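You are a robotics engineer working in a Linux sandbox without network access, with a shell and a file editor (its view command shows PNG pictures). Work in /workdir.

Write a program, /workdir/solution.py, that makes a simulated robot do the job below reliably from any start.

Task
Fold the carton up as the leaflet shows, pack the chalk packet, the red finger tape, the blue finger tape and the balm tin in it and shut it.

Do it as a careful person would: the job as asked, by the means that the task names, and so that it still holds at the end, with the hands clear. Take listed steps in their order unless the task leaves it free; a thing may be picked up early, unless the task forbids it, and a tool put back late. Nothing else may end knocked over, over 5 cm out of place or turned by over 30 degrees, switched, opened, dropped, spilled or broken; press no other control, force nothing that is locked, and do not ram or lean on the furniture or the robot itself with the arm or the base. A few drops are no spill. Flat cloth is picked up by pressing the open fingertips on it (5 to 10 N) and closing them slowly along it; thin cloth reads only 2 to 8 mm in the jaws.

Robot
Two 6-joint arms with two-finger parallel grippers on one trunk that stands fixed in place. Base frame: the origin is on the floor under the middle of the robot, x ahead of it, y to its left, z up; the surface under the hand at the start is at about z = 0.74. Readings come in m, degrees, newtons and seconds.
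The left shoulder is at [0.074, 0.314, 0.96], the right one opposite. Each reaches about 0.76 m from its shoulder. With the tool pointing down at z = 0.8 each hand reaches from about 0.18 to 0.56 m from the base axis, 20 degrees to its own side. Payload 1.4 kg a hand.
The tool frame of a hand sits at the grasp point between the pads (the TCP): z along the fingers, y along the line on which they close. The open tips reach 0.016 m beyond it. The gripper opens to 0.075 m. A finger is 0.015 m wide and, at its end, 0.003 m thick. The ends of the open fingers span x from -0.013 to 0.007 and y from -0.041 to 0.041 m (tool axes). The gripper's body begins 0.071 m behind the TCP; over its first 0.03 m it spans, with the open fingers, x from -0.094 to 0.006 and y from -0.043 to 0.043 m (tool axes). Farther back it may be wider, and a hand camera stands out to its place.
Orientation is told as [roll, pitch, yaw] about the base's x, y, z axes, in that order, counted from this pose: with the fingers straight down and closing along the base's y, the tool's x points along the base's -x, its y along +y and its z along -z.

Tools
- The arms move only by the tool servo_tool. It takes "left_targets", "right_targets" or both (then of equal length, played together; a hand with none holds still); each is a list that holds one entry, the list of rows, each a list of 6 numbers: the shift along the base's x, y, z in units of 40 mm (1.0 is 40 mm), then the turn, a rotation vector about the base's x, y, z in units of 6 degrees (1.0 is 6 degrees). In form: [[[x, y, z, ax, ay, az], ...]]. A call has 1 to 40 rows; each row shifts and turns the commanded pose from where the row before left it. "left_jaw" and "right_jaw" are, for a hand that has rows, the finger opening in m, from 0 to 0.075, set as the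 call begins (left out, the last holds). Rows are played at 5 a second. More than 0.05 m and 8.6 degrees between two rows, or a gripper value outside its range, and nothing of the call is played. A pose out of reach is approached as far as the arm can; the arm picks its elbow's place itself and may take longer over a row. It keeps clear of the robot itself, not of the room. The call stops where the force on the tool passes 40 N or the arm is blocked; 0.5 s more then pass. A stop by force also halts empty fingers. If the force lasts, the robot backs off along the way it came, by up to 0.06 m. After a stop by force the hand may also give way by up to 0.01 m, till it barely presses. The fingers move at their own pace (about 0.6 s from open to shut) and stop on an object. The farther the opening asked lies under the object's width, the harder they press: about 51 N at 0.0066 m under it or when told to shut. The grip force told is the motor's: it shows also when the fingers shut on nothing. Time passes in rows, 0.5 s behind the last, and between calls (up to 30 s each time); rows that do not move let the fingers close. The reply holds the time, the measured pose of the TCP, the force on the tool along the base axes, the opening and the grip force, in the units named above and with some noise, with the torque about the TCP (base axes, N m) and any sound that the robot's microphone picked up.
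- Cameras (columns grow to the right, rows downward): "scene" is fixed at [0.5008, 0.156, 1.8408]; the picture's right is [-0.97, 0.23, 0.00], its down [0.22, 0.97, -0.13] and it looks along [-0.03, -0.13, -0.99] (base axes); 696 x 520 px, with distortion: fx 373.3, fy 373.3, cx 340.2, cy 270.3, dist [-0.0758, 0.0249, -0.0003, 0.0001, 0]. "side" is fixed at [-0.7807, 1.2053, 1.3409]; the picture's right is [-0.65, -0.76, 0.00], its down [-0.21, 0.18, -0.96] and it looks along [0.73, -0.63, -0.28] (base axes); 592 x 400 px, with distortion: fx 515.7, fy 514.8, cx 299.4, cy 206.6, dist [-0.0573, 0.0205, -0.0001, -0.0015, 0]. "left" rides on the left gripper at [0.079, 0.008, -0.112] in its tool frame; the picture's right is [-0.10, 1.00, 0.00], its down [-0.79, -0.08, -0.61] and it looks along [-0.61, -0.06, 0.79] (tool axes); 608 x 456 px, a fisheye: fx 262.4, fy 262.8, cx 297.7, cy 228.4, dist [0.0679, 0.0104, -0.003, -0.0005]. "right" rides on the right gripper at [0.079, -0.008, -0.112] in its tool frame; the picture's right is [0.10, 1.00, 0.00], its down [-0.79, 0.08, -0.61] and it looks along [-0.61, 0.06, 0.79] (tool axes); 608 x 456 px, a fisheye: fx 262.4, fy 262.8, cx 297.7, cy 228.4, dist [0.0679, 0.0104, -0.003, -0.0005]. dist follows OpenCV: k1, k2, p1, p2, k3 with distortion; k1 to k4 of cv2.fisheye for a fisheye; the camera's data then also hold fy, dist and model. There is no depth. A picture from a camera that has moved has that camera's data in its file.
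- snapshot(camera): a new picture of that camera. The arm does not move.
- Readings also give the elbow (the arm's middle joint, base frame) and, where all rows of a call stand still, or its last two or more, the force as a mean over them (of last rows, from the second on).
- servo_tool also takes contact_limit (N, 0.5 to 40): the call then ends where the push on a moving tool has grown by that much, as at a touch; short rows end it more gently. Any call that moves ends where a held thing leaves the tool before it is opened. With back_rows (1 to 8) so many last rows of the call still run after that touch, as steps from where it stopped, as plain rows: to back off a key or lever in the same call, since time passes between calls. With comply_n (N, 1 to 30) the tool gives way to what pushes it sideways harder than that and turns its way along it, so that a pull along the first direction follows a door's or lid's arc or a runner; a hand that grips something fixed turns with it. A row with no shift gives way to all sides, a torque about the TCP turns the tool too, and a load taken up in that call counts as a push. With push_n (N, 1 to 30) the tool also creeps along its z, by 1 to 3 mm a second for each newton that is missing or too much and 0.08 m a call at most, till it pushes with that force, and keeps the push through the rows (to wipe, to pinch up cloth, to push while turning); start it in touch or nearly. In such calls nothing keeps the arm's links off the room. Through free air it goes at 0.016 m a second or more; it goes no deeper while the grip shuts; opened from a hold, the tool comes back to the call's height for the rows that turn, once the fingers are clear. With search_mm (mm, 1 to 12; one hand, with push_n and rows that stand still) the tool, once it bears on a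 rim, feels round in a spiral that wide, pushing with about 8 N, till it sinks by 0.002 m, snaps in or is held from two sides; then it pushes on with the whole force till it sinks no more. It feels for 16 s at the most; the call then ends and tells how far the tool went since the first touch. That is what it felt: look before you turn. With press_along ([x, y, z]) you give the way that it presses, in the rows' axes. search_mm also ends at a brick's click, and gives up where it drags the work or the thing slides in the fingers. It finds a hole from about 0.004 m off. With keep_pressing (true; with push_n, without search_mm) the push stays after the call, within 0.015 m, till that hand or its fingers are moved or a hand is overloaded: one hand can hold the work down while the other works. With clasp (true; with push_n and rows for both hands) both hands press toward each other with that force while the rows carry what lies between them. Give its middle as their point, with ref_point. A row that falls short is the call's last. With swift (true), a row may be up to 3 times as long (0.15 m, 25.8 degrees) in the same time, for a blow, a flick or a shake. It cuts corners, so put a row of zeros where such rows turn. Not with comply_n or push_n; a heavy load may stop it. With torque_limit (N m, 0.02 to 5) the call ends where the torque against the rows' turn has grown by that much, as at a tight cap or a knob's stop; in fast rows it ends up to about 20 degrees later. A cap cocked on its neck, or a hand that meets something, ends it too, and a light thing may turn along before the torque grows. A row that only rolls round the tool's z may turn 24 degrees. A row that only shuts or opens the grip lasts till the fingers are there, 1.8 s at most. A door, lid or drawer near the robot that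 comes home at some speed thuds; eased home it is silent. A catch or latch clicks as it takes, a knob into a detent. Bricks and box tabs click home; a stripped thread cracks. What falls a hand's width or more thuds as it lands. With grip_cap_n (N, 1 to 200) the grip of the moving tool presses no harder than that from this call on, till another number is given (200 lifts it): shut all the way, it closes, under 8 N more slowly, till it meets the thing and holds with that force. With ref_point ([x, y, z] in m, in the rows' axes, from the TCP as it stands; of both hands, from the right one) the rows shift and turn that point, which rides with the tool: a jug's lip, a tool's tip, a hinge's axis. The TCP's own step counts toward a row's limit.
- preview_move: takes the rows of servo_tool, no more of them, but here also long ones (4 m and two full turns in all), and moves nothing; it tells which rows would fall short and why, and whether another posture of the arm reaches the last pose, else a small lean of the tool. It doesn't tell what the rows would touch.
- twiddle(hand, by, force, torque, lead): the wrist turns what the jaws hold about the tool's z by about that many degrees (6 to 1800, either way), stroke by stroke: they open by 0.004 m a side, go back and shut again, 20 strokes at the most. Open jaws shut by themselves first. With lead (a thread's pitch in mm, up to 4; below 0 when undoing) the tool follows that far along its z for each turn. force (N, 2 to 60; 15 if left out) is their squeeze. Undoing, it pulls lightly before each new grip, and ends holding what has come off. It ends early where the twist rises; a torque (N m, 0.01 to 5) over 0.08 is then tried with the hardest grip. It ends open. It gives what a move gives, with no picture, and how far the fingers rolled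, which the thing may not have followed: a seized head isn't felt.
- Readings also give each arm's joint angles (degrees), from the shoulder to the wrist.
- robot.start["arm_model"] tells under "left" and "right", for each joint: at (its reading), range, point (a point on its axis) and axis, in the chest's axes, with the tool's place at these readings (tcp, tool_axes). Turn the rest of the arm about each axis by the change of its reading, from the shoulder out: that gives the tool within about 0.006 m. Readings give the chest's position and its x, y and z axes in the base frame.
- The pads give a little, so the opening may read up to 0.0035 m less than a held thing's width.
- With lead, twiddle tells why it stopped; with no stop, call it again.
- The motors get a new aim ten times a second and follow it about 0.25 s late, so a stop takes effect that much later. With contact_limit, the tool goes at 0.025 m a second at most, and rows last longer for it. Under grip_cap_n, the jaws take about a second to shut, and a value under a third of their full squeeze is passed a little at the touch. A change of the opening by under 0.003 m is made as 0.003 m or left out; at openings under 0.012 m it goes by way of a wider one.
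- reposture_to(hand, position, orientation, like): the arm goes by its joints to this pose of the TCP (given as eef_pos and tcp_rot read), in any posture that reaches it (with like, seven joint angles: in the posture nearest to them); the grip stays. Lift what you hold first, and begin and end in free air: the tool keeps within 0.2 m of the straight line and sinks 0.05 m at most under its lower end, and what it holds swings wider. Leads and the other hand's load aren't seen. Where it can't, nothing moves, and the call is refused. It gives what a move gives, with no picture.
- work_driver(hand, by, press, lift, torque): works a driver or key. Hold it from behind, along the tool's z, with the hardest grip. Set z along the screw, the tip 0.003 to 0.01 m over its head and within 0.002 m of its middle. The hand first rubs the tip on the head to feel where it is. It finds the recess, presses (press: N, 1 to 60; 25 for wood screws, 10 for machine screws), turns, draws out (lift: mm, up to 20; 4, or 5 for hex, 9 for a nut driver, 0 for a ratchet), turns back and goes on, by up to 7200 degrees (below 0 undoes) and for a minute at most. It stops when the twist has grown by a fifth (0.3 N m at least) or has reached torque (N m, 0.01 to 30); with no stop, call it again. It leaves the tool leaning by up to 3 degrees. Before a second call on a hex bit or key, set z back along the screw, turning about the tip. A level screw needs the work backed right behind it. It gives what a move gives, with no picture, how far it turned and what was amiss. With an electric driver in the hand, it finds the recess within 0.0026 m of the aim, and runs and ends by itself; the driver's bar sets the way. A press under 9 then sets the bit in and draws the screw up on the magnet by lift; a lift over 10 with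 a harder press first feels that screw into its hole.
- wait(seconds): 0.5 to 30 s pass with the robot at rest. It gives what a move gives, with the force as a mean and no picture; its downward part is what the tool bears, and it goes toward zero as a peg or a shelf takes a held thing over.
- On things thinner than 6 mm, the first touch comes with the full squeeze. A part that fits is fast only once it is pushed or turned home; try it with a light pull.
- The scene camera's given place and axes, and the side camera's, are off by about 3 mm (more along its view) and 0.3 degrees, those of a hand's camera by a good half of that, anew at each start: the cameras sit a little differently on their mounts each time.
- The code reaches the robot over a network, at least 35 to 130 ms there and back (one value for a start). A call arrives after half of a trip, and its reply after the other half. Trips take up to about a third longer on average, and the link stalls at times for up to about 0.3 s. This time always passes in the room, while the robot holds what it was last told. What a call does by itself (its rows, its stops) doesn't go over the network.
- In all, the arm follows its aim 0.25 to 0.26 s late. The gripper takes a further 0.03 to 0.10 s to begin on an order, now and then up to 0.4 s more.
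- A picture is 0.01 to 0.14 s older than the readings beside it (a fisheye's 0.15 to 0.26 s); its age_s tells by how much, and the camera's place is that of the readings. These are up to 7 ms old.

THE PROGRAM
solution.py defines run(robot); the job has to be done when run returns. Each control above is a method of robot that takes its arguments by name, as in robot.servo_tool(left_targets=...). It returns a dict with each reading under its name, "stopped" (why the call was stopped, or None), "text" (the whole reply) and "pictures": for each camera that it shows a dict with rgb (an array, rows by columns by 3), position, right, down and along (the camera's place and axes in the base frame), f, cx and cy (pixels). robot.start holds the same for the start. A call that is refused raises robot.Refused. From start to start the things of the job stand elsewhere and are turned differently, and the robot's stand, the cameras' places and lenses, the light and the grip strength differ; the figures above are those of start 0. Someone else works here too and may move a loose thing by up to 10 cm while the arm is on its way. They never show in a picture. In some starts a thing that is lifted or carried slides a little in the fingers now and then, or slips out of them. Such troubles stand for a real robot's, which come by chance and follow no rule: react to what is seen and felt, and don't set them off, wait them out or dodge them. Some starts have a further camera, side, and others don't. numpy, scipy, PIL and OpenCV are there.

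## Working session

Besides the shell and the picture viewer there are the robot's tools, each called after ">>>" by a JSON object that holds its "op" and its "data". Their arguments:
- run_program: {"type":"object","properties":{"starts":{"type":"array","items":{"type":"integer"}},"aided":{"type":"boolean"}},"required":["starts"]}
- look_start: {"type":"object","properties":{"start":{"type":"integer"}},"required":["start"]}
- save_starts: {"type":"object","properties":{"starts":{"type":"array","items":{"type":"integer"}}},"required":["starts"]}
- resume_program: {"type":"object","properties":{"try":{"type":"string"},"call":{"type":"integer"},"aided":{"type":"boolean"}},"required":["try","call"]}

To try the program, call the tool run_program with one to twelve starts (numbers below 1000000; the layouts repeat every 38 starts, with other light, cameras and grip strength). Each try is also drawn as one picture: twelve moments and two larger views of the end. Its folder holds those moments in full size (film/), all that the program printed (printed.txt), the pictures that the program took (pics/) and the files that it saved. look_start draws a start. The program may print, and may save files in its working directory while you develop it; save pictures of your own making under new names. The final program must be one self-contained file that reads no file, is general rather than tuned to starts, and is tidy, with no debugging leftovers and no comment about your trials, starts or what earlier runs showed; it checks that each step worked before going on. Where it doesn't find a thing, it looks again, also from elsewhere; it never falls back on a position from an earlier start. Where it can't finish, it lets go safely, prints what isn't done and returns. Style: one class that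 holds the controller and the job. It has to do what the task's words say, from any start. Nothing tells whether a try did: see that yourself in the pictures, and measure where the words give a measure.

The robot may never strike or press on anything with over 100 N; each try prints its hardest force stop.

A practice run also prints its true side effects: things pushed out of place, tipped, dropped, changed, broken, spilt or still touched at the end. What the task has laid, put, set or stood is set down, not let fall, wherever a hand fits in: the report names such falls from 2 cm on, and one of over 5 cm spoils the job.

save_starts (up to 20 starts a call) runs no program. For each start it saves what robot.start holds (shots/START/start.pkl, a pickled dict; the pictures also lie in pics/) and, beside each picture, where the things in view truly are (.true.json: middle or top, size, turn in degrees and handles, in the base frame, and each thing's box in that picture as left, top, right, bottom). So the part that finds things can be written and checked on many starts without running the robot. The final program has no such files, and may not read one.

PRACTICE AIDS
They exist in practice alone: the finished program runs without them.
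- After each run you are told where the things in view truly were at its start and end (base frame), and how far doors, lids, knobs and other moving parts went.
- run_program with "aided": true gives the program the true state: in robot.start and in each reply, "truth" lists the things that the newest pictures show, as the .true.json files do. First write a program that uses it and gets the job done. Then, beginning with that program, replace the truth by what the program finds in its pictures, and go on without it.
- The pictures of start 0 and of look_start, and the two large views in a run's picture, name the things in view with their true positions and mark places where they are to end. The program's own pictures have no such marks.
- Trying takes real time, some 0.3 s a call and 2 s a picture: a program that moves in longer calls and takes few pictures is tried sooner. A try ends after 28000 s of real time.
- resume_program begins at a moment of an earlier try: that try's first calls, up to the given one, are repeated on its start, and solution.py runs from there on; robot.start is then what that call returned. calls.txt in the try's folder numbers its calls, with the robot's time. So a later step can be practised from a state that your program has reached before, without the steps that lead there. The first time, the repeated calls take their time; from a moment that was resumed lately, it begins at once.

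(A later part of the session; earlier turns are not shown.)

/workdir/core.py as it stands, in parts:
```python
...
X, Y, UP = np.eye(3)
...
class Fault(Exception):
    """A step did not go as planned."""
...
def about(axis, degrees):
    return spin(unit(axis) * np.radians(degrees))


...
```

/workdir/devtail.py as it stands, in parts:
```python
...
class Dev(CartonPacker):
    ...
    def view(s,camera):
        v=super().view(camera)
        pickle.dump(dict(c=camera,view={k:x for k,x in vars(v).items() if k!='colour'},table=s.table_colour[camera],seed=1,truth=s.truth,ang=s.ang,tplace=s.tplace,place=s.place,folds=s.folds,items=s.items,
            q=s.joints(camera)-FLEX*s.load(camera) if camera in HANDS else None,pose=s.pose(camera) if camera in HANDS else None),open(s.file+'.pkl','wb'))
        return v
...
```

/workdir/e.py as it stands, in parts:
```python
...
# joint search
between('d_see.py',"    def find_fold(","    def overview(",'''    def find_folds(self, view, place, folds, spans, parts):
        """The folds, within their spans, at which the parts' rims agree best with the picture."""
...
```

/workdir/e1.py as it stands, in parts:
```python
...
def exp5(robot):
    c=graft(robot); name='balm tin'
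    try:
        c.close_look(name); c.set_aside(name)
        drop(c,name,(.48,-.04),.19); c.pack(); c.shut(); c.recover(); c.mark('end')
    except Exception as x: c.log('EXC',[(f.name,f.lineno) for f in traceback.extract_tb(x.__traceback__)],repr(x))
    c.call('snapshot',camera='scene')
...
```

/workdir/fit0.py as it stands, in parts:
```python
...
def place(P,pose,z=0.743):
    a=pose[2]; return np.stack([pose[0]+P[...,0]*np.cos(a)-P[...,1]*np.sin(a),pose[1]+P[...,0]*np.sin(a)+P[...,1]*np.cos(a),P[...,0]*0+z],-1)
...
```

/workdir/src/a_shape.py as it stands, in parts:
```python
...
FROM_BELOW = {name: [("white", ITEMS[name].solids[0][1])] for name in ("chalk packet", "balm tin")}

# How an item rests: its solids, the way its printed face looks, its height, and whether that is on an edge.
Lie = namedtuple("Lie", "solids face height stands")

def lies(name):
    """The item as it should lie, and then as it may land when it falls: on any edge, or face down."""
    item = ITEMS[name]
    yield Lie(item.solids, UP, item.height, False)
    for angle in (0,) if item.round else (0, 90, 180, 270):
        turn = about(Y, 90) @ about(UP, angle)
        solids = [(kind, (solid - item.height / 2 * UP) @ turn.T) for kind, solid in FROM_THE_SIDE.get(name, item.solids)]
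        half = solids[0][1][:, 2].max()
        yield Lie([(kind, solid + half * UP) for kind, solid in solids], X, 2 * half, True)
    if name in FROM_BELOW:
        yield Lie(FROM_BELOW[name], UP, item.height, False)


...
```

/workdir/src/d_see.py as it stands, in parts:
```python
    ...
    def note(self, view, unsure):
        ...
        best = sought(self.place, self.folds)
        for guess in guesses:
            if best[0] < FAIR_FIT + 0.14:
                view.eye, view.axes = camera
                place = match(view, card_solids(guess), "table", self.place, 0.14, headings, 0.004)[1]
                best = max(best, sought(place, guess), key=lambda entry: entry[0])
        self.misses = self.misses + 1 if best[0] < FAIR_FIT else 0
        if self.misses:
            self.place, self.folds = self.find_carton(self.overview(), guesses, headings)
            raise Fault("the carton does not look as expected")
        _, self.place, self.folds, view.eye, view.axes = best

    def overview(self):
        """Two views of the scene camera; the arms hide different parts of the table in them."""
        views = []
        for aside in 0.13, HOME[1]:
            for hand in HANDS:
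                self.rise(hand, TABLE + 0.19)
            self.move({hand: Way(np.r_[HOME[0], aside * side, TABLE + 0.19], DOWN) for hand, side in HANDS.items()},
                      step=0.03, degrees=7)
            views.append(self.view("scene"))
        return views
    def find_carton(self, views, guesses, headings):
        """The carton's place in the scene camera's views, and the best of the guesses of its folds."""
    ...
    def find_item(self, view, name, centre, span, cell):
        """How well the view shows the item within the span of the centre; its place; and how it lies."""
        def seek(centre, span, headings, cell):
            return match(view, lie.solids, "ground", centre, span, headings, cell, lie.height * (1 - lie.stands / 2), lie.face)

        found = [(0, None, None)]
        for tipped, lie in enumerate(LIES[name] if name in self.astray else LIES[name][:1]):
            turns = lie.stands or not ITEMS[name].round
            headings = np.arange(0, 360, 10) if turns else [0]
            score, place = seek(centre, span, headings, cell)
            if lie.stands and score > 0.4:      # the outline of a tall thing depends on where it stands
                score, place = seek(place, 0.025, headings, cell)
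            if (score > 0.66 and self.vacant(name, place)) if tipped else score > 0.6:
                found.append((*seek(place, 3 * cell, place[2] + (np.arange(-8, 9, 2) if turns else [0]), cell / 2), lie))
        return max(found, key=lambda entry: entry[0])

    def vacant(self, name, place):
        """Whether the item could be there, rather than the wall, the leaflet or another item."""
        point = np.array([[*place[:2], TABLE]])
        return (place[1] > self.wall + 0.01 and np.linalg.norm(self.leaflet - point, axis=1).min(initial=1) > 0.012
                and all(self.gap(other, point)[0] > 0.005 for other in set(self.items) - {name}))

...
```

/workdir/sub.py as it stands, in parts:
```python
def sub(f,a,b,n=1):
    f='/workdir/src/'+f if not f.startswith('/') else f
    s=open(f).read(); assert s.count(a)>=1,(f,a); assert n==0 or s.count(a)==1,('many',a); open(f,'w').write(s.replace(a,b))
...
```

```bash
cd /workdir; cat src/e_about.py src/h_shut.py
```

```text
    # ------------------------------------------------------------------ getting about the carton

    def at(self, x, y, z=0.0):
        """A point given in the carton's frame."""
        return np.r_[self.place[:2], TABLE] + about(UP, self.place[2]) @ [x, y, z]

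    @property
    def lidward(self):
        return about(UP, self.place[2]) @ Y

    @property
    def robotward(self):
        return about(UP, self.place[2]) @ X * self.near

    def outward(self, hand):
        """From the carton toward the end that the hand works at."""
        return self.lidward if hand == self.back else -self.lidward

    def other(self, hand):
        return self.front if hand == self.back else self.back

    def rim_points(self):
        turns, shifts = panel_frames(self.place, self.folds)
        owner = RIMS[:, 6].astype(int)
        return np.einsum("nij,nj->ni", turns[owner], RIMS[:, :3]) + shifts[owner]

    def clearance(self, start, end):
        """The level at which a hand passes over all that stands near the line between two points."""
        points = self.rim_points() - start * [1, 1, 0]
        run = (end - start)[:2]
        nearest = np.clip(points[:, :2] @ run / max(run @ run, 1e-9), 0, 1)[:, None] * run
        return points[np.linalg.norm(points[:, :2] - nearest, axis=1) < 0.11, 2].max(initial=TABLE + 0.025) + 0.025

    def homeward(self, hand, point):
        return unit(np.r_[self.arms[hand].points[0, :2] - point[:2], 0])

    def lifted(self, hand, way, level):
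        """The way raised to the level; the fingers swing outward, or toward plumb, where the arm would not reach so high."""
        axis, plumb = np.cross(UP, self.homeward(hand, way.at)), np.cross(UP, way.turn[:, 2])
        swings = sorted(product(range(0, 49, 8), (0, 0.3, 0.6, 1)), key=lambda swing: swing[0] + 45 * swing[1])
        for bend, (lean, share) in product((np.radians(27), STRAIGHT_ELBOW), swings):
            above = raised(way._replace(turn=about(axis, lean) @ spin(plumb * share) @ way.turn), level)
            q = self.posture(hand, above)
            if above.at[2] == way.at[2] or q is not None and self.elbow(hand, q) > bend:
                return above
        raise Fault(f"the {hand} hand cannot get up so high")

    def rise(self, hand, level):
        """Stop pushing, and lift the hand to the level."""
        here = self.aim(hand, self.arms[hand].spot)
        if here.force.any() or hull(here)[:, 2].min() < level - 0.004:
            self.move({hand: [raised(here, 0), self.lifted(hand, here, level)]})

    def travel(self, hand, way, jaw=None):
        """Go over the top of everything to a point of a path, and come down on it."""
        level = self.clearance(self.aim(hand).at, way.at)
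        self.rise(hand, level)
        if hand in self.lost:
            self.find_command(hand)
        above = self.lifted(hand, way, level)
        self.move({hand: above}, step=0.03, degrees=7, **({} if jaw is None else dict(jaws={hand: jaw}, cap=200)))
        if above.at[2] > way.at[2] or way.force.any():
            self.move({hand: way}, step=0.012)

    def withdraw(self, hand):
        home = HOME * [1, HANDS[hand], 1]
        if np.linalg.norm((self.aim(hand).at - home)[:2]) > 0.01:
            self.travel(hand, Way(home, DOWN))

    def recover(self):
        """Let go of the card and get both hands up and out of each other's way, from wherever they are."""
        first, second = sorted(HANDS, key=lambda hand: self.arms[hand].post is not None)
        for hand in first, second, first:       # the second may have been in the way of the first
            try:
                if hand in self.lost:
                    self.take_over(hand)
                if 0.002 < self.width(hand) < JAW - 0.005:
                    self.grip(hand, JAW, cap=200)
                self.rise(hand, TABLE + 0.13)
                if hand in self.lost:
                    self.find_command(hand)
                if self.place is not None:
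                    self.withdraw(hand)
            except Fault as fault:
                print(f"The {hand} hand could not draw back:", fault)

    def hold(self, hand, spot, tilt, force, inward=0, nearer=(0,)):
        """Hold the carton down at a spot of its frame, or if need be so much `nearer` to the robot,
        with shut fingers that slant in from the hand's end."""
        if self.arms[hand].post != spot:
            out = self.outward(hand)
            way, = self.choose(hand, ([Way(self.at(*spot) + shift * self.robotward, slant(self.robotward, lean, -out, tilt),
                                           -force * UP - inward * out)]
                                      for shift, lean in product(nearer, (0, 10, 20))), elbow=30)
            self.travel(hand, Way(way.at + 0.006 * UP, way.turn), 0)
            self.move({hand: way}, step=0.004)
            self.arms[hand].post = spot

    def hold_front_wall(self):
        self.hold(self.front, (-0.055 * self.near, -0.079, 0.053), 55, 20, inward=3, nearer=(0, 0.02, 0.04))

    def peer(self, hand, way, unsure):
        """Look at the carton from a pose, or from nearer home if that is out of reach, and note what has changed."""
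        homeward, level = self.homeward(hand, way.at), hull(way)[:, 2].min() + 0.025 * (self.misses % 3)
        askew = np.arctan2(np.cross(way.turn[:, 0], homeward)[2], way.turn[:, 0] @ homeward)
        ways = (raised(Way(way.at + homeward * short,
                           about(np.cross(UP, homeward), 250 * short) @ spin(UP * askew * share) @ way.turn), level)
                for short, share in ((0, 0), (0.015, 0), (-0.02, 0), (0.03, 0.15), (0.06, 0.4), (0.1, 0.8), (0.14, 1)))
        self.travel(hand, self.choose(hand, ([way] for way in ways))[0], JAW)
        view = self.view(hand)
        self.note(view, unsure)
        return view

    def look(self, hand, spot, camera, unsure, lean=15):
        """Look at a spot of the carton's frame from a side."""
        point = self.at(*spot)
        self.peer(hand, raised(Way(point, slant(camera, lean)), max(TABLE + 0.09, self.clearance(point, point))), unsure)

    def fold(self, failure, look, done, act, tries):
        """Persist in a fold; slide the carton where it has strayed, or where the work is out of reach."""
        def act_or_slide(attempt):
            ahead = np.clip(self.place[0], self.first_bench[0], self.bench[0] + 0.05)
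            if (abs(np.r_[self.place[:2] - [ahead, self.bench[1]], wrap(self.place[2] - self.bench[2])]) > [0.04, 0.035, 9]).any():
                return self.bring(ahead)
            try:
                act(attempt)
            except OutOfReach as trouble:
                self.recover()
                self.bring(max(self.place[0] + trouble.shift, self.edge + 0.04))

        self.persist(failure, look, done, act_or_slide, tries)

    def bring_back(self):
        if self.place[0] > self.bench[0] + 0.02:
            self.bring(self.bench[0])

    def bring(self, ahead):
        """Slide the carton, under a fingertip of each hand, till it lies square at the bench and so far ahead."""
        def miss():
            return np.r_[goal[:2] - self.place[:2], wrap(goal[2] - self.place[2])]

        def there():
            return (abs(miss()) < np.multiply([0.006, 0.012, 2.5], 1 + max(0, drags - 2) / 2)).all()

        def tug(hand, lag):
            """A push that makes up for the lag, short of one that would make the fingertip skid."""
            pull = self.arms[hand].force * [1, 1, 0] + 170 * lag.clip(-0.015, 0.015)
            return pull / max(1, np.linalg.norm(pull) / 7.5) - 12 * UP

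        def drag(attempt):
            nonlocal drags
            shift = miss() * 0.6 ** (attempt - drags)       # a shorter drag after one that could not be made
            places = [self.place + shift * part for part in np.linspace(0, 1, 2 + int(abs(shift[2]) / 8))]
            paths = {}
            for hand, y in (self.front, -0.06), (self.back, 0.19):
                x = self.near * np.clip((self.at(0, y)[0] - ahead) * 0.6, -0.06, min(0.06, ahead - self.edge - 0.025))
                points = [np.r_[place[:2], TABLE] + about(UP, place[2]) @ [x, y, CARD] for place in places]
                pull = unit(points[-1] - points[0]) * 5.5
                paths[hand] = self.choose(hand, (
                    [Way(point, slant(-X, lean), pull - 12 * UP) for point, lean in zip(points, np.linspace(*leans, len(points)))]
                    for leans in sorted(product((0, 12, 24), repeat=2), key=sum)))
            drags += 1
            for hand, ways in paths.items():
                self.travel(hand, Way(ways[0].at + 0.003 * UP, ways[0].turn), 0)
            self.move({hand: ways[0]._replace(force=-12 * UP) for hand, ways in paths.items()}, step=0.004)
            starts = {hand: self.place_of(hand) - ways[0].at for hand, ways in paths.items()}
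            self.move(paths, step=0.008)
            for _ in range(3):
                lags = {hand: (ways[-1].at + starts[hand] - self.place_of(hand)) * [1, 1, 0] for hand, ways in paths.items()}
                if max(map(np.linalg.norm, lags.values())) > 0.004:
                    self.move({hand: ways[-1]._replace(force=tug(hand, lags[hand])) for hand, ways in paths.items()})
            ends = {hand: Way(np.r_[self.place_of(hand)[:2], TABLE + CARD], ways[-1].turn) for hand, ways in paths.items()}
            self.place = self.place + 0.9 * shift
            self.move({hand: [way._replace(force=-12 * UP), way, self.lifted(hand, way, TABLE + 0.08)]
                       for hand, way in ends.items()})

        goal, drags = np.r_[ahead, self.bench[1:]], 0
        self.persist("the carton does not slide into place",
                     lambda: self.look(self.front, (0, -0.06), self.outward(self.front), {}), there, drag, 10)
    # ------------------------------------------------------------------ shutting

    def shut(self):
        unsure = {}

        def look():
            self.withdraw(self.back)
            turn = slant(self.robotward, 5, self.lidward, 35)
            self.inside = self.peer(self.front, Way(self.at(0.05 * self.near, -0.1, 0.13), turn), unsure)

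        def closed():
            return self.folds["back wall"] + self.folds["lid"]

        def covered():
            top = np.array([[self.at(x, y, 0.05) for x in np.arange(-0.08, 0.08, 0.004)] for y in np.arange(-0.07, 0.07, 0.004)])
            return likeness(read(self.inside, project(self.inside, top)), "blue").mean() < 0.01

        def act(_):
            unsure.update({"back wall": (32, 92), "lid": (0, 96)})
            if closed() < 158:
                self.close_lid()
            self.press_lid()
            self.folds.update({"back wall": 88, "lid": 94, "flap": 85})

        self.persist("the lid does not stay shut", look, lambda: closed() > 176 and covered(), act, 5)

    def close_lid(self):
        """The back hand folds the lid over between its fingers; the front one leads the flap in behind the wall."""
        front, back, lidward = self.front, self.back, self.lidward

        def pushing(wall, lid, distance, tilt):
            at, inward = self.on_lid(wall, lid, distance)
            turn = slant(self.robotward, 0, -lidward, tilt)
            return Way(at, turn, spot=finger(turn, -lidward, JAW + 0.002)), inward

        def backing(wall, opening=0, tilt=56):
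            turn, inward = slant(self.robotward, 0, -lidward, tilt), rising(lidward, wall + 90)
            at = self.at(0, 0.0815, CARD / 2) + rising(lidward, wall) * 0.038 - inward * 0.003
            return Way(at, turn, spot=finger(turn, lidward, opening + 0.002)), inward

        def guiding(y, z):
            return Way(self.at(0, y, z), slant(self.robotward, 0, lidward, 17))

        wall, lid = self.folds["back wall"], self.folds["lid"]
        self.hold_front_wall()
        if lid < 25:
            opening, steps = JAW, [pushing(angle, 5, 0.125, 45) for angle in (wall, 55, 70, 80, 90) if angle >= wall]
            steps += [pushing(90, *step) for step in ((20, 0.12, 45), (34, 0.11, 39), (44, 0.085, 32), (52, 0.066, 29))]
        else:       # a lid that is bent already would catch its wings behind the ears, so the wall itself is pushed up
            opening, steps = 0, [backing(angle) for angle in np.linspace(wall, 87, 5)]
        first = steps[0][0]
        self.travel(back, first._replace(at=first.at + lidward * 0.06), opening)
        self.move({back: first})
        force = self.lead(back, steps[1:], 1.5, 7 if opening else 5, slack=0.004)
        if not opening:
            for opening, tilt, share in (0.025, 56, 0.8), (0.05, 56, 0.7), (JAW, 54, 0.7), (JAW, 42, 0.4):
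                self.move({back: backing(87, opening, tilt)[0]._replace(force=-share * force * lidward)}, jaws={back: opening})
            force = 1.5
        steps = [pushing(90, 60, 0.064, 33)] + [pushing(90, 64.5, 0.064, 32)] * 3
        force = self.lead(back, steps, force, 8, slack=0.003)
        way, inward = steps[-1]
        if (way.at - self.place_of(back, way.spot)) @ inward > 0.011:
            raise Fault("the lid is caught")
        post = raised(self.aim(front), 0)
        self.move({front: [post, post._replace(at=post.at - lidward * 0.04 + UP * 0.012), guiding(-0.115, 0.078)]}, step=0.01)
        push = self.lead(front, [(guiding(y, z), lidward) for y, z in (
            (-0.098, 0.078), (-0.09, 0.075), (-0.082, 0.071), (-0.076, 0.068), (-0.07, 0.066))], 0, 6, slack=0.002)
        for lid, z in (68, 0.058), (71, 0.055), (76, 0.055), (80, 0.055):
            self.move({front: guiding(-0.07, z)._replace(force=lidward * push)}, step=0.005)
            force = self.lead(back, [pushing(90, lid, 0.064, 32)], force, 14, slack=0.002)
        self.move({front: [guiding(-0.07, 0.06), guiding(-0.12, 0.065), guiding(-0.15, 0.09)]}, step=0.01)
        self.rise(back, TABLE + 0.085)
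        self.folds.update({"back wall": 88, "lid": 84})

    def press_lid(self):
        """Press the lid home near its front edge."""
        hand, turn = self.back, slant(self.robotward, 0, -self.lidward, 25)
        self.withdraw(self.front)
        self.travel(hand, Way(self.at(0, -0.035, 0.055 + 0.12 * cos(self.folds["lid"] - 4)), turn), 0)
        self.move({hand: Way(self.at(0, -0.035, 0.053), turn, -8 * UP)}, step=0.006)
        self.rise(hand, TABLE + 0.12)


def run(robot):
    CartonPacker(robot).work()
```

```bash
cd /workdir; cat sub.py; cat go.sh lg.sh mv.sh mk.sh; cat build.py; cat src/f_fold.py | sed -n 250,439p
```

```text
def sub(f,a,b,n=1):
    f='/workdir/src/'+f if not f.startswith('/') else f
    s=open(f).read(); assert s.count(a)>=1,(f,a); assert n==0 or s.count(a)==1,('many',a); open(f,'w').write(s.replace(a,b))
def between(f,a,b,new):
    f='/workdir/src/'+f if not f.startswith('/') else f
    s=open(f).read(); i=s.index(a); j=s.index(b,i+1) if b else len(s); open(f,'w').write(s[:i]+new+s[j:])
#!/bin/bash
# go.sh FIRST LAST [RUN CALL [START]]   (FIRST/LAST may be -)
cd /workdir; F=$([ "$1" = - ] && echo None || echo "'$1'"); L=$([ "$2" = - ] && echo None || echo "'$2'")
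cat x_extra.py > e1.py 2>/dev/null
echo "def run(robot): dev(robot,$([ -n "$3" ] && echo "($3,$4,'${5:-*}')" || echo None),$F,$L)" >> e1.py
python3 build.py e1.py
#!/bin/bash
# lg.sh nLines [run [start]]   (G=pattern filters)
cd /workdir; R=$(printf %03d ${2:-$((10#$(ls runs|tail -1|cut -c1-3)))})
for D in runs/${R}_start${3:-*}; do echo $D
sed -E 's/\. +/ /g; s/\.\]/]/g; s/\[ +/[/g; s/ +\]/]/g; s/ +/ /g; s/array//g; s/\b0\.([0-9])/.\1/g' $D/log.txt | grep -E "${G:-.}" | cut -c1-${W:-230} | tail -n $1; done
#!/bin/bash
# mv.sh FROM TO [run [start]]
cd /workdir; R=$(printf %03d ${3:-$((10#$(ls runs|tail -1|cut -c1-3)))})
awk -v a=$1 -v b=$2 '$1>=a&&$1<=b' runs/${R}_start${4:-*}/moves.txt | sed -E 's/\. +/ /g; s/\.\]/]/g; s/\[ +/[/g; s/ +\]/]/g; s/ +/ /g; s/-0([] ])/0\1/g; s/\b0\.([0-9])/.\1/g'
export OMP_NUM_THREADS=1 OPENBLAS_NUM_THREADS=1; python3 mock.py $@ | grep -v "^Trying" | sed -E 's/make_room://g; s/the //g; s/FAULT //g; s/\((cha|red|blu|bal) (5|8|17|20|26|35|44)\) ?//g; s/ [0-9]+s / /' | sed -E "s/[a-z_]+:table -0.00[34] ?//g" | grep -vE "^[0-9]+: $" | cut -c1-${W:-230}
# python3 build.py [experiment file]  -> solution.py (with dev tail when an experiment is given)
import sys,glob
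s=''
for f in sorted(glob.glob('/workdir/src/*.py')):
    t=open(f).read().strip('\n')
    s+=('' if not s else '\n\n' if t.startswith('    ') else '\n\n\n')+t
s+='\n'
open('/workdir/core.py','w').write(s)
if len(sys.argv)>1: s+='\n\n'+open('/workdir/devtail.py').read()+'\n'+open(sys.argv[1]).read()
open('/workdir/solution.py','w').write(s)
compile(s,'solution.py','exec')
        parts = "front wall", "wall top", "inner wall"
        bends = np.cumsum([self.folds[part] for part in parts])
        return np.cumsum([PANELS[part].width for part in parts] * (cos(bends) - undercut * sin(bends))).max()

    def lift_front(self):
        """Get a finger under the raised card and push the front wall up past upright."""
        hand, out, length = self.front, -self.lidward, self.overhang(1) + 0.0045
        radius = 0.071 if self.folds["wall top"] + self.folds["inner wall"] < 50 else 0.036
        turn = slant(self.robotward, 0, -out, 45)
        spot = finger(turn, out, JAW)
        self.travel(hand, Way(self.at(0, -0.0935 - self.overhang(), 0.002), turn, spot=spot), JAW)
        self.move({hand: Way(self.at(0, -0.0815 - length, 0.002), turn, -out * 2.5, spot)}, step=0.01)
        self.move({hand: [Way(self.at(0, -0.0815) + rising(out, angle) * np.interp(angle, [4, 30], [length, radius]),
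                              turn, rising(out, angle + 90) * 0.25 / radius * min(1, angle / 20)
                              - rising(out, angle) * 2 * ramp(angle, 60, 30), spot)
                          for angle in np.linspace(8, 105, 16)]}, step=0.01)
        self.move({hand: [Way(self.at(0, y, z), turn, spot=spot) for y, z in ((-0.11, radius), (-0.15, 0.075), (-0.17, 0.12))]})

    def roll_front(self):
        """Roll the inner wall over the ears and down with the inner finger.

        The finger pushes close to the inner wall's crease; from farther out only that one would give, not the wall top's.
        """
        hand, inward = self.front, self.lidward

        def way(y, z, opening, force=0 * UP, tilt=25):
            turn = slant(self.robotward, 0, inward, tilt)
            return Way(self.at(0, y, z), turn, force, finger(turn, inward, opening + 0.002))

        def rolling(bend, wall, opening, force):
            top = np.clip(bend - 33, 0, 90)
            return way(-0.0815 - 0.0492 * cos(wall) + 0.0067 * sin(top) + inset * sin(bend) - 0.002 * cos(bend),
                       0.0015 + 0.0492 * sin(wall) + 0.0067 * cos(top) + inset * cos(bend) + 0.002 * sin(bend),
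                       opening, force)

        if self.folds["wall top"] + self.folds["inner wall"] < 50:
            opening, push, inset = 0.045, 0, 0.011
            self.travel(hand, way(-0.105 - self.overhang(), 0.067, opening), opening)
            self.move({hand: [way(-0.12, 0.067, opening), rolling(20, 90, opening, rising(inward, -10) * 4)]}, step=0.01)
            for bend, force in (45, 12), (65, 14):
                self.move({hand: rolling(bend, 90, opening, rising(inward, -bend) * force)}, step=0.005)
        else:       # card that is bent already would slide from under the inner finger, so the outer one raises the wall
            opening, push, inset = 0.028, 3, 0.013
            self.travel(hand, way(-0.15, 0.064, 0.037, tilt=45), 0.037)
            self.lead(hand, [(way(y, 0.064, 0.037, tilt=45), inward) for y in (-0.1, -0.08, -0.066, -0.056)], 1, 6, slack=0.003)
        for more in 0, 3, 6, 9:
            pressing = rolling(82, 88, opening, (push + more / 2) * inward - (14 + more) * UP)
            self.move({hand: pressing}, step=0.005, jaws={hand: opening})
            if self.place_of(hand, pressing.spot)[2] < TABLE + 0.051:
                break
            self.move({hand: rolling(78, 90, opening, -6 * UP)})        # lets ears that are pushed inward spring back
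        else:
            self.rise(hand, TABLE + 0.1)
            raise Fault("the inner wall does not go over the ears")
        self.move({hand: rolling(90, 88, 0.026, -14 * UP)}, step=0.005, jaws={hand: 0.026})
        for z, tilt in (0.044, 22), (0.036, 15), (0.026, 8):
            self.move({hand: way(-0.083 + 0.026 * cos(tilt), z, 0.026, -13 * UP, tilt)}, step=0.005)
        self.move({hand: Way(self.at(0, -0.078, 0.016), slant(self.robotward), -5 * UP)}, step=0.006, jaws={hand: 0.016})
        for opening in 0.007, 0.03:
            self.grip(hand, opening, rows=4)
        self.stroke_front(10)

    def stroke_front(self, squeeze):
        """Pinch the double wall lightly and stroke it down, which draws the inner wall's tabs into their slots."""
        hand, turn = self.front, slant(self.robotward)
        self.move({hand: Way(self.at(0, -0.077, 0.022), turn)}, step=0.01)
        self.grip(hand, 0, cap=squeeze, rows=8)
        self.move({hand: Way(self.at(0, -0.078, 0.012), turn, -(6 + squeeze) * UP)}, step=0.001)
        self.move({hand: Way(self.at(0, -0.078, 0.008), turn)})
        for opening in 0.03, 0.06:
            self.grip(hand, opening, cap=200, rows=4)
        self.rise(hand, TABLE + 0.1)

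    def press_wall_top(self):
        """Press the rolled wall down over each of its tabs, so that they click into the base."""
        hand, turn = self.front, slant(self.outward(self.front))
        self.withdraw(self.back)
        for x in -0.04, 0.04:
            self.travel(hand, Way(self.at(x, -0.078, 0.06), turn), 0)
            for force in 7, 16, 26:
                self.move({hand: Way(self.at(x, -0.078, 0.053), turn, -force * UP)})

    def crease_lid(self):
        """The wings and the flap need the table behind the lid, so they are creased while it lies flat.

        The wings get a second look, as one that has been brushed outward would catch on its side.
        """
        for sign in -self.near, self.near:
            self.crease_wing(sign)
        self.bring_back()
        self.crease_flap()
        for sign in self.near, -self.near:
            self.crease_wing(sign, 86)
            self.bring_back()

    def crease_wing(self, sign, least=88.5):
        hand, wing = self.back, f"{SIDE_NAMES[sign]} wing"
        unsure = {wing: (40, 110)} if self.folds[wing] > 17 else {}

        def act(attempt):
            angle = self.folds[wing]
            if angle < 17:
                unsure[wing] = 0, angle + 45
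                self.withdraw(self.front)
                self.start_fold(hand, self.crease(wing, (0, 0.22), self.lidward), angle, attempt)
            else:
                unsure[wing] = 10, 110
                self.hold(self.front, (0, 0.16, CARD), 30, 22)
                self.swing(hand, self.crease(wing, (0, 0.245), self.lidward), min(angle, 75), 168, 14, 10 * (angle > 70))

        self.fold(f"the lid's {wing} does not stay up", lambda: self.look(hand, (0.05 * sign, 0.27), self.lidward, unsure, 22),
                  lambda: self.folds[wing] > least, act, 10)

    def crease_flap(self):
        """The flap is left short of square: its spring against the front wall is what keeps the lid shut."""
        hand, end = self.back, 112
        unsure = {"flap": (10, 90)} if self.folds["flap"] > 17 else {}

        def act(attempt):
            nonlocal end
            crease, angle = self.crease("flap", (0, 0), self.robotward), self.folds["flap"]
            if angle < 17:
                unsure["flap"] = 0, angle + 40
                self.withdraw(self.front)
                self.start_fold(hand, crease, angle, attempt)
            else:
                unsure["flap"] = 10, 90
                end = min(140, end + (56 - angle) / 0.6 * (angle > 38))
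                self.hold(self.front, (0, 0.195, CARD), 30, 22)
                self.swing(hand, crease, angle, end, tilts=[35], leans=(0, 12), opening=0.04)

        self.fold("the flap does not stay up", lambda: self.look(hand, (0.05 * self.near, 0.3), self.robotward, unsure),
                  lambda: self.folds["flap"] > 49, act, 10)

    def fold_back(self):
        unsure = {}

        def act(_):
            if any(map(self.packed, self.items)):
                self.hold_front_wall()
            else:
                self.hold(self.front, (0, -0.01, CARD), 20, 22)
            if self.folds["back wall"] < 10:
                unsure["back wall"] = 0, 30
                self.lift_lid()
            else:
                unsure["back wall"] = 6, 60
                self.push_back_wall()

        turn = slant(self.robotward, 0, -self.lidward, 20)
        self.persist("the back wall does not come up",
                     lambda: self.peer(self.back, Way(self.at(0.07 * self.near, 0.3, 0.17), turn), unsure),
                     lambda: self.folds["back wall"] > 28, act, 6)

    def lift_lid(self):
        """Lift the lid by its near wing, so that it stays high enough for a finger to get under it."""
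        hand, lidward, turn = self.back, self.lidward, slant(self.lidward)

        def way(angle, force=0):
            at = self.at(0.09 * self.near, 0.0815, CARD / 2) + rising(lidward, angle) * 0.12 + rising(lidward, angle + 90) * 0.018
            return Way(at, turn, force * (rising(lidward, angle + 90) * 2.5 + rising(lidward, angle) * 2))

        self.travel(hand, way(self.folds["back wall"]), 0.04)
        self.grip(hand, 0, cap=10)
        self.move({hand: [way(angle, 1) for angle in np.arange(8, 61, 8.5)]}, step=0.01)
        self.move({hand: [way(angle) for angle in (50, 40, 30)]}, step=0.01)
        self.grip(hand, 0.04, cap=200)
        self.move({hand: Way(way(30).at + 0.07 * UP - 0.03 * lidward, turn)})

    def on_lid(self, wall, lid, distance):
        """A point of the lid's outside and the way to push there, with the back wall and the lid at these angles."""
        inward = rising(self.lidward, wall + lid + 90)
        return (self.at(0, 0.0815, CARD / 2) + rising(self.lidward, wall) * 0.049
                + rising(self.lidward, wall + lid) * distance - inward * 0.002), inward

    def push_back_wall(self):
        """Push the lid up from below till the back wall stands, and hold it so till the crease has set."""
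        hand, lidward = self.back, self.lidward
        turn = slant(self.robotward, 0, -lidward, 45)
        spot = finger(turn, lidward, JAW)
        under = self.on_lid(self.folds["back wall"], self.folds["lid"], 0.153)[0]
        under[2] = max(TABLE + 0.006, under[2] - 0.028)
        self.travel(hand, Way(under + lidward * 0.04, turn, spot=spot), JAW)
        self.move({hand: Way(under - lidward * 0.018, turn, spot=spot)}, step=0.015)
        steps = [self.on_lid(angle, 5, 0.128) for angle in (*range(15, 86, 10), 93)]
        self.lead(hand, [(Way(at, turn, spot=spot), inward) for at, inward in steps], 1.5, 5)
        self.call("wait", seconds=15)
        self.move({hand: [Way(self.on_lid(angle, 0, 0.128)[0], turn, spot=spot) for angle in range(80, 29, -10)]}, step=0.01)
        self.move({hand: Way(self.at(0, 0.32, 0.1), turn, spot=spot)})
        self.folds["back wall"] = 42
```

```bash
cd /workdir; python3 - <<'E'
from sub import *
sub('d_see.py','''            self.place, self.folds = self.find_carton(self.overview(), guesses, headings)
            raise Fault("the carton does not look as expected")
        _, self.place, self.folds, view.eye, view.axes = best
''','''            place, self.folds = self.find_carton(self.overview(), guesses, headings)
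            self.relocate(place)
            raise Fault("the carton does not look as expected")
        _, place, self.folds, view.eye, view.axes = best
        self.relocate(place)

    def relocate(self, place):
        """Take the carton to be at this place, with what is packed in it."""
        for name in filter(self.packed, self.items):
            x, y, heading = self.items[name] - self.place
            self.items[name] = place + about(UP, place[2] - self.place[2]) @ [x, y, heading]
        self.place = place
''')
sub('e_about.py','self.place = self.place + 0.9 * shift','self.relocate(self.place + 0.9 * shift)')
sub('d_see.py','''            if (score > 0.66 and self.vacant(name, place)) if tipped else score > 0.6:
''','''            if score > lie.proof and (not tipped or self.vacant(name, place)):
''')
sub('a_shape.py','''# How an item rests: its solids, the way its printed face looks, its height, and whether that is on an edge.
Lie = namedtuple("Lie", "solids face height stands")''','''# How an item rests: its solids, the way its printed face looks, its height, whether that is on an edge,
# and how well a picture has to match for it to be believed.
Lie = namedtuple("Lie", "solids face height stands proof")''')
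sub('a_shape.py','yield Lie(item.solids, UP, item.height, False)','yield Lie(item.solids, UP, item.height, False, 0.6)')
sub('a_shape.py','X, 2 * half, True)','X, 2 * half, True, 0.66)')
sub('a_shape.py','yield Lie(FROM_BELOW[name], UP, item.height, False)','yield Lie(FROM_BELOW[name], UP, item.height, False, 0.73)')
E
grep -n "Lie(" -r src mock.py devtail.py ti*.py; cat devtail.py | head -120
```

```text
src/a_shape.py:99:    yield Lie(item.solids, UP, item.height, False, 0.6)
src/a_shape.py:104:        yield Lie([(kind, solid + half * UP) for kind, solid in solids], X, 2 * half, True, 0.66)
src/a_shape.py:106:        yield Lie(FROM_BELOW[name], UP, item.height, False, 0.73)
import pickle, os, glob, traceback, time as _time
np.set_printoptions(precision=3,suppress=True,linewidth=200)
def _name(n): return n[7:].replace('lid flap','flap').replace('lid wing','wing')
def _ab(n): return ''.join(w[0] for w in n.split())
_SKIP=('robot','f','inside','lies')
class Dev(CartonPacker):
    """Logs, saves pictures and states; the truth (if aided) is only logged."""
    def __init__(s,robot,res=None):
        s.f=open('log.txt','w'); s.k=0; s.truth=[]; s.ang={}; s.tplace=None; s.off=np.zeros(2); s.t0=_time.time(); s.stage=''
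        if res:
            d=glob.glob(f'/workdir/runs/{res[0]:03d}_start{res[2]}')[0]; s.__dict__.update(pickle.load(open(glob.glob(f'{d}/st_{res[1]:04d}*.pkl')[0],'rb'))); s.robot=robot; s.t0=_time.time()
            s.misses=0; s.__dict__.setdefault('astray',{}); s.lies={k:LIES[k][0] for k in s.items}; s.__dict__.setdefault('locked',[]); s.__dict__.setdefault('stock',np.zeros(TABLE_GRID.shape[:2],bool))
            if hasattr(s,'far_bench'): s.plan_work(); del s.far_bench
            for h,A in s.arms.items():
                if not hasattr(A,'bias'): A.bias=s.chain(h,TRUE_POSTURE)[2][:3]; A.error[10:13]+=A.bias@A.error[:6]; A.press=26
        else: super().__init__(robot)
    def log(s,*a): print(s.k,*a,file=s.f,flush=True)
    def mark(s,name):
        s.log('####',name,f"t={s.now['time']:.0f} real={_time.time()-s.t0:.0f}"); pickle.dump({k:v for k,v in vars(s).items() if k not in _SKIP},open(f'st_{s.k:04d}.pkl','wb'))
    def call(s,control,**a):
        s.k+=1; r=super().call(control,**a)
        if control=='preview_move':
            if 'would fall' in r['text']: s.short=' '.join(r['text'].split())[:200]; print(s.k,s.short,file=open('short.txt','a'))
        else: print(s.k,control,r['text'],file=open('texts.txt','a'))
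        if r.get('stopped'): s.log('!! STOP',r['stopped'])
        for l in re.findall('heard:.*',r['text']): s.log('   SOUND',l)
        if control=='snapshot':
            c=a['camera']; s.file=f'p{s.k:04d}{c[:2]}'; cv2.imwrite(s.file+'.png',r['pictures'][c]['rgb'][...,::-1]); s.truth=r.get('truth') or []
            s.pic={k:v for k,v in r['pictures'][c].items() if k!='rgb'}
            s.ang.update({_name(t['name']):t['now'] for t in s.truth if 'now' in t})
            for t in s.truth:
                if t['name']=='carton': s.tplace=np.r_[t['centre'][:2],t['yaw']]; s.ttilt=t['tilt']
        return r
    def view(s,camera):
        v=super().view(camera)
        pickle.dump(dict(c=camera,view={k:x for k,x in vars(v).items() if k!='colour'},table=s.table_colour[camera],seed=1,truth=s.truth,ang=s.ang,tplace=s.tplace,place=s.place,folds=s.folds,items=s.items,
            q=s.joints(camera)-FLEX*s.load(camera) if camera in HANDS else None,pose=s.pose(camera) if camera in HANDS else None),open(s.file+'.pkl','wb'))
        return v
    def fit(s,*a,**k):
        r=super().fit(*a,**k); s.quality=0,r[2]; return r
    def note(s,view,unsure):
        pickle.dump(unsure,open(s.file+'.uns','wb'))
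        try: super().note(view,unsure)
        finally:
            o=f'  {s.file[-2:]} {s.place[:2].round(3)} {s.place[2]:.1f} q={s.quality[1]:.2f}'
            if s.tplace is not None: o+=f' e={np.r_[(s.place[:2]-s.tplace[:2]-s.off)*1e3,wrap(s.place[2]-s.tplace[2])].round(1)}'+(f' TILT{s.ttilt}' if s.ttilt>1 else '')
            seen={_name(t['name']) for t in s.truth if 'now' in t}
            s.log(o,*[f"{_ab(p)}={s.folds[p]:.0f}"+(f'/{s.ang[p]:.0f}' if p in seen else '') for p in PARTS if p in unsure or p in seen and abs(s.ang[p]-s.folds[p])>5])
    def survey(s):
        super().survey()
        if s.tplace is not None: s.off=s.place[:2]-s.tplace[:2]
        s.log('survey',s.place,'off',s.off*1e3,f'edge {s.edge:.3f} wall {s.wall:.3f}',{k[:4]:v.round(2) for k,v in s.items.items()})
    def plan_work(s):
        super().plan_work(); s.log(f'foot {s.foot:.3f} bench',s.bench,s.first_bench)
    def calibrate(s,hand,sp):
        r=super().calibrate(hand,sp); s.log('calibrated',hand,r,np.degrees(s.arms[hand].error[:6]).round(1),(s.arms[hand].error[[10,11,12,17,18,19]]*1e3).round(1)); return r
    def find_item(s,view,name,*a):
        r=super().find_item(view,name,*a); e=''
        T=[t for t in s.truth if t['name'] in name]
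        if T and r[1] is not None:
            t=min(T,key=lambda t:np.linalg.norm(t['centre'][:2]-r[1][:2])); e=f"e={((r[1][:2]-t['centre'][:2]-s.off)*1e3).round()} z={t['centre'][2]} tilt={t['tilt']}"
        if view.fisheye: s.log('   item',name[:4],f'{r[0]:.2f}',r[1],[i for i,l in enumerate(LIES[name]) if l is r[2]],e)
        return r
    def recover(s):
        import sys; x=sys.exc_info()[1]
        if x: s.log('!! FAULT',repr(x),[(f.name,f.lineno) for f in traceback.extract_tb(x.__traceback__)][1:],getattr(s,'short','') if 'short' in str(x) or 'too ' in str(x) else '')
        super().recover()
    def steps(s):
        def logged(f):
            try: f()
            except Exception as x: s.log('EXC',[(f.name,f.lineno) for f in traceback.extract_tb(x.__traceback__)],repr(x)); raise
        return [(n,lambda f=f:logged(f)) for n,f in super().steps()]
    def search(s,name):
        if name not in s.items: s.log(' > search',name)
        super().search(name)
    def play(s,plans,*a,**k):
        super().play(plans,*a,**k)
        for h in plans:
            A=s.arms[h]; print(s.k,h[0],int(A.force.any()),*np.degrees(A.goal-s.joints(h)).round(2),*A.heading.round(1),*np.degrees(A.goal).round(),*np.degrees(A.goal-(plans[h][-2][:6] if len(plans[h])>1 else A.goal)).round(2),file=open('joints.txt','a'))
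            t=s.arms[h].spot; w=s.aim(h,t); p=s.place_of(h,t); q=p
            if s.place is not None: q=about(UP,-s.place[2])@(p-np.r_[s.place[:2],TABLE])
            print(s.k,h[0],(q*1e3).round(),'err',((p-w.at)*1e3).round(1),'dr',np.degrees(between(w.turn,s.pose(h)[1])).round(),'F',s.push(h,t).round(),'w',round(s.width(h)*1e3,1),'g',s.now[h+'_gripper_force'],file=open('moves.txt','a'))
        import sys; f=sys._getframe(1); names=[]
        while f: names.append(f.f_code.co_name); f=f.f_back
        if s.truth and set(names)&set(PEEK) and 'travel' not in names and 'rise' not in names:
            s.peek(PEEK[(set(names)&set(PEEK)).pop()])
    def peek(s,parts):
        seen=set(); keep=s.file
        for cam in 'scene',s.back,s.front:
            if not set(parts)<=seen: s.call('snapshot',camera=cam); seen|={_name(t['name']) for t in s.truth if 'now' in t}
        s.file=keep; s.log('      ~',*[f"{_ab(p)}={s.ang[p]:.0f}" for p in parts if p in seen],f'tilt{s.ttilt}' if s.ttilt>1 else '')
PEEK={'close_lid':['back wall','lid','flap','left wing','right wing']}
def _traced(name,marks):
    def f(s,*a,**k):
        if marks: s.mark(name+' '+' '.join(str(x) for x in a if isinstance(x,(str,int))))
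        else: s.log(' >',name,*[x if isinstance(x,str) else round(float(x),3) for x in a if isinstance(x,(str,int,float))])
        return getattr(CartonPacker,name)(s,*a,**k)
    setattr(Dev,name,f)
for _n in 'make_room bring roll_front fold_side fold_ear right_side fold_front crease_wing crease_flap fold_back pack_item shut'.split(): _traced(_n,True)
for _n in 'start_fold swing start_ear squeeze_ear lift_front press_wall_top lift_lid push_back_wall set_aside lay_down look_around draw_near carry close_lid press_lid'.split(): _traced(_n,False)
def _flat(c):
    n=lambda:c.near
    return [('get_bearings',c.get_bearings),('make_room',c.make_room),('far',lambda:c.fold_side(-n())),('bring',lambda:c.bring(max(c.bench[0],c.edge+.114))),('near',lambda:c.fold_side(n())),
      ('be1',lambda:(c.bring_back(),c.withdraw(c.front),c.fold_ear(c.back,n()))),('be2',lambda:c.fold_ear(c.back,-n())),('fe1',lambda:(c.withdraw(c.back),c.fold_ear(c.front,n()))),('fe2',lambda:c.fold_ear(c.front,-n())),
      ('rs1',lambda:c.right_side(-n())),('rs2',lambda:c.right_side(n())),('front',c.fold_front),('w1',lambda:c.crease_wing(-n())),('w2',lambda:c.crease_wing(n())),('flap',lambda:(c.bring_back(),c.crease_flap())),('w3',lambda:[(c.crease_wing(k,86),c.bring_back()) for k in (n(),-n())]),('back',c.fold_back)]+[(k[:4].strip(),lambda k=k:c.pack_item(k)) for k in ITEMS]+[('shut',c.shut)]
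def dev(robot,res=None,first=None,last=None):
    c=Dev(robot,res)
    try:
        if not first and not last: c.work()
        else:
            L=_flat(c); names=[k for k,_ in L]
            for k,f in L[names.index(first or names[0]):names.index(last or names[-1])+1]: f()
        c.mark('end')
    except Exception as x: c.log('EXC',[(f.name,f.lineno) for f in traceback.extract_tb(x.__traceback__)],repr(x))
    c.call('snapshot',camera='scene'); c.log('truth',{_ab(k):round(v) for k,v in c.ang.items()})
```

```bash
cd /workdir; sed -i 's/drop(c,name,(.48,-.04),.19); c.pack()/drop(c,name,(.44,-.15),.19); c.pack()/' x_extra.py; cat x_extra.py > e1.py; echo "def run(robot): exp5(robot)" >> e1.py; python3 build.py e1.py
```

```text
(no output)
```

>>> {"op": "resume_program", "data": {"try": "157_start326", "call": 1438, "aided": true}}

```text
start 326: the program ran to its end; ended at 1798 s after 358 calls; force stops 0; side effects: none; picture: runs/165_start326/film.png
truly, at the start (base frame, m): carton middle [0.446, -0.018, 0.741], turned 168.0 degrees; chalk packet middle [0.375, 0.365, 0.752], turned 114.0 degrees; carton inside top [0.446, -0.02, 0.743], turned 168.0 degrees; finger tape middle [0.585, 0.295, 0.75], turned -139.0 degrees; finger tape middle [0.6, -0.28, 0.75], turned 64.0 degrees; balm tin middle [0.668, -0.381, 0.75], turned -23.0 degrees; carton right front ear middle [0.351, 0.113, 0.741], turned to -0.0 degrees (shut 90.0, open 0.0); carton right side middle [0.328, 0.008, 0.741], turned to 0.0 degrees (shut 90.0, open 0.0); carton lid flap middle [0.381, -0.315, 0.741], turned to 0.0 degrees (shut 90.0, open 0.0); carton front wall middle [0.469, 0.086, 0.741], turned to -0.0 degrees (shut 90.0, open 0.0); carton wall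 top middle [0.475, 0.113, 0.741], turned to -0.0 degrees (shut 90.0, open 0.0); carton inner wall middle [0.481, 0.14, 0.741], turned to -0.0 degrees (shut 90.0, open 0.0); carton right back ear middle [0.305, -0.095, 0.741], turned to 0.0 degrees (shut 90.0, open 0.0); carton right lid wing middle [0.292, -0.2, 0.741], turned to 0.0 degrees (shut 90.0, open 0.0); carton lid middle [0.401, -0.22, 0.741], turned to 0.0 degrees (shut 90.0, open 0.0); carton back wall middle [0.423, -0.122, 0.741], turned to -0.0 degrees (shut 90.0, open 0.0)
truly, at the end (base frame, m): chalk packet middle [0.365, 0.02, 0.755], turned 178.0 degrees; carton inside top [0.409, 0.049, 0.743], turned 178.0 degrees; carton wall top middle [0.413, 0.129, 0.79], turned to 93.7 degrees (shut 90.0, open 0.0); carton front wall middle [0.413, 0.133, 0.766], turned to 89.4 degrees (shut 90.0, open 0.0); carton inner wall middle [0.412, 0.125, 0.766], turned to 85.5 degrees (shut 90.0, open 0.0); carton lid flap middle [0.412, 0.121, 0.768], turned to 86.2 degrees (shut 90.0, open 0.0); carton right side middle [0.313, 0.054, 0.766], turned to 90.3 degrees (shut 90.0, open 0.0); carton right lid wing middle [0.318, 0.05, 0.77], turned to 90.5 degrees (shut 90.0, open 0.0); carton lid middle [0.409, 0.044, 0.789], turned to 93.5 degrees (shut 90.0, open 0.0); carton right back ear middle [0.338, -0.025, 0.766], turned to 89.4 degrees (shut 90.0, open 0.0); carton back wall middle [0.406, -0.032, 0.766], turned to 87.5 degrees (shut 90.0, open 0.0); carton left side middle [0.506, 0.047, 0.766], turned to 90.1 degrees (shut 90.0, open 0.0); wrist wrap pack middle [0.72, 0.35, 0.79], turned -90.0 degrees
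truly, parts that move: carton right front ear turns from 90 (shut) to 0 (open) degrees: -0 at the start, -0 to 90 on the way, 90 at the end; carton right side turns from 90 (shut) to 0 (open) degrees: 0 at the start, 0 to 90.3 on the way, 90.3 at the end; carton lid flap turns from 90 (shut) to 0 (open) degrees: 0 at the start, 0 to 112.3 on the way, 86.2 at the end; carton front wall turns from 90 (shut) to 0 (open) degrees: -0 at the start, -0 to 90.5 on the way, 89.4 at the end; carton wall top turns from 90 (shut) to 0 (open) degrees: -0 at the start, -0 to 93.8 on the way, 93.7 at the end; carton inner wall turns from 90 (shut) to 0 (open) degrees: -0 at the start, -0 to 89.7 on the way, 85.5 at the end; carton right back ear turns from 90 (shut) to 0 (open) degrees: 0 at the start, 0 to 91.4 on the way, 89.4 at the end; carton right lid wing turns from 90 (shut) to 0 (open) degrees: 0 at the start, 0 to 90.5 on the way, 90.5 at the end
```

```bash
cd /workdir; cp good_156.py solution.py; ./lg.sh 70
```

```text
runs/165_start326
1512 le [.413 .053] 177.7 q=.76 e=[-1.3 -2.7 -.3] bw=33/34
1512 item red .96 [.458 .017 0] [0] e=[0 -3] z=.753 tilt=0
1512 #### pack_item blue finger tape t=1584 real=46
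1523 ri [.414 .059] 177.6 q=.84 e=[-1 3 -.4] bw=33/34
1523 item blue .83 [.376 .103 0] [0] e=[-1 5] z=.753 tilt=0
1523 #### pack_item balm tin t=1597 real=53
1528 ri [.413 .058] 177.7 q=.76 e=[-1.5 2.1 -.3] bw=33/34
1528 item balm .00 None [] 
1528 > search balm tin
1528 > look_around balm tin
1537 item balm .00 None [] 
1546 item balm .00 None [] 
1555 item balm .00 None [] 
1572 item balm .83 [.585 -.376 0] [0] e=[1 2] z=.75 tilt=0
1575 > carry balm tin .025
1595 !! STOP stopped in row 8 (right hand): the arm was blocked; the commanded pose is now the measured one
1600 !! STOP stopped in row 6 (right hand): the arm was blocked; the commanded pose is now the measured one
1607 ri [.417 .057] 177.0 q=.82 e=[1.9 1.3 -1] bw=34/34
1607 item balm .81 [.463 .096 0] [0] e=[5 3] z=.753 tilt=0
1607 #### shut t=1674 real=104
1619 le [.416 .052] 177.5 q=.78 e=[.9 -3.8 -.5] rw=98/90
1619 > close_lid
1629 ~ bw=34 f=50 rw=90 
1640 ~ l=-1 f=50 lw=94 rw=90 
1643 ~ bw=57 l=1 f=50 lw=94 rw=90 
1646 ~ bw=71 l=3 f=50 lw=94 rw=90 
1649 ~ bw=80 l=4 f=50 lw=94 rw=90 
1652 ~ bw=88 l=6 f=50 lw=94 rw=90 
1655 ~ bw=90 l=15 f=50 lw=94 rw=90 
1658 ~ bw=90 l=29 f=50 lw=94 rw=90 
1661 ~ bw=90 l=39 f=50 lw=94 rw=90 
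1664 ~ bw=90 l=45 f=50 lw=94 rw=90 
1667 ~ bw=90 l=55 f=50 lw=94 rw=90 
1670 ~ bw=90 l=59 f=50 lw=94 rw=90 
1673 ~ bw=90 l=59 f=50 lw=94 rw=90 
1676 ~ bw=90 l=59 f=50 lw=94 rw=90 
1679 ~ bw=90 l=59 f=50 lw=94 rw=90 
1682 ~ bw=90 l=59 f=50 lw=94 rw=90 
1685 ~ bw=90 l=60 f=51 lw=94 rw=90 
1688 ~ bw=90 l=60 f=61 lw=94 rw=90 
1691 ~ bw=90 l=60 f=62 lw=94 rw=90 
1694 ~ bw=90 l=59 f=63 lw=94 rw=90 
1697 ~ bw=90 l=59 f=65 lw=94 rw=90 
1700 ~ bw=90 l=58 f=78 lw=94 rw=90 
1703 ~ bw=90 l=57 f=83 lw=94 rw=90 
1706 ~ bw=90 l=57 f=85 lw=94 rw=90 
1709 ~ bw=90 l=57 f=94 lw=94 rw=90 
1712 ~ bw=90 l=56 f=97 lw=94 rw=90 
1715 ~ bw=89 l=58 f=103 lw=94 rw=90 
1718 ~ bw=89 l=58 f=104 lw=94 rw=90 
1721 ~ bw=89 l=58 f=104 lw=94 rw=90 
1724 ~ bw=90 l=58 f=104 lw=94 rw=90 
1727 ~ bw=90 l=58 f=106 lw=94 rw=90 
1730 ~ bw=90 l=59 f=107 lw=94 rw=90 
1733 ~ bw=90 l=62 f=109 lw=94 rw=90 
1736 ~ bw=90 l=62 f=109 lw=94 rw=90 
1739 ~ bw=90 l=62 f=109 lw=94 rw=90 
1742 ~ bw=90 l=62 f=110 lw=94 rw=90 
1744 ~ bw=90 l=62 f=110 lw=94 rw=90 
1747 ~ bw=90 l=65 f=112 lw=94 rw=90 
1750 ~ bw=89 l=68 f=111 lw=94 rw=90 
1753 ~ bw=86 l=78 f=109 lw=94 rw=90 
1755 ~ bw=86 l=78 f=109 lw=94 rw=90 
1758 ~ bw=86 l=78 f=108 lw=93 rw=90 
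1761 ~ bw=86 l=78 f=108 lw=93 rw=90 
1764 ~ bw=88 l=94 f=86 lw=93 rw=90 
1766 > press_lid
1780 !! STOP stopped in row 11 (right hand): the arm was blocked; the commanded pose is now the measured one
1791 le [.415 .047] 177.6 q=.81 e=[-.2 -3.8 -.4] bw=86/88 l=95/94 rw=97/90
1795 #### end t=1797 real=276
```

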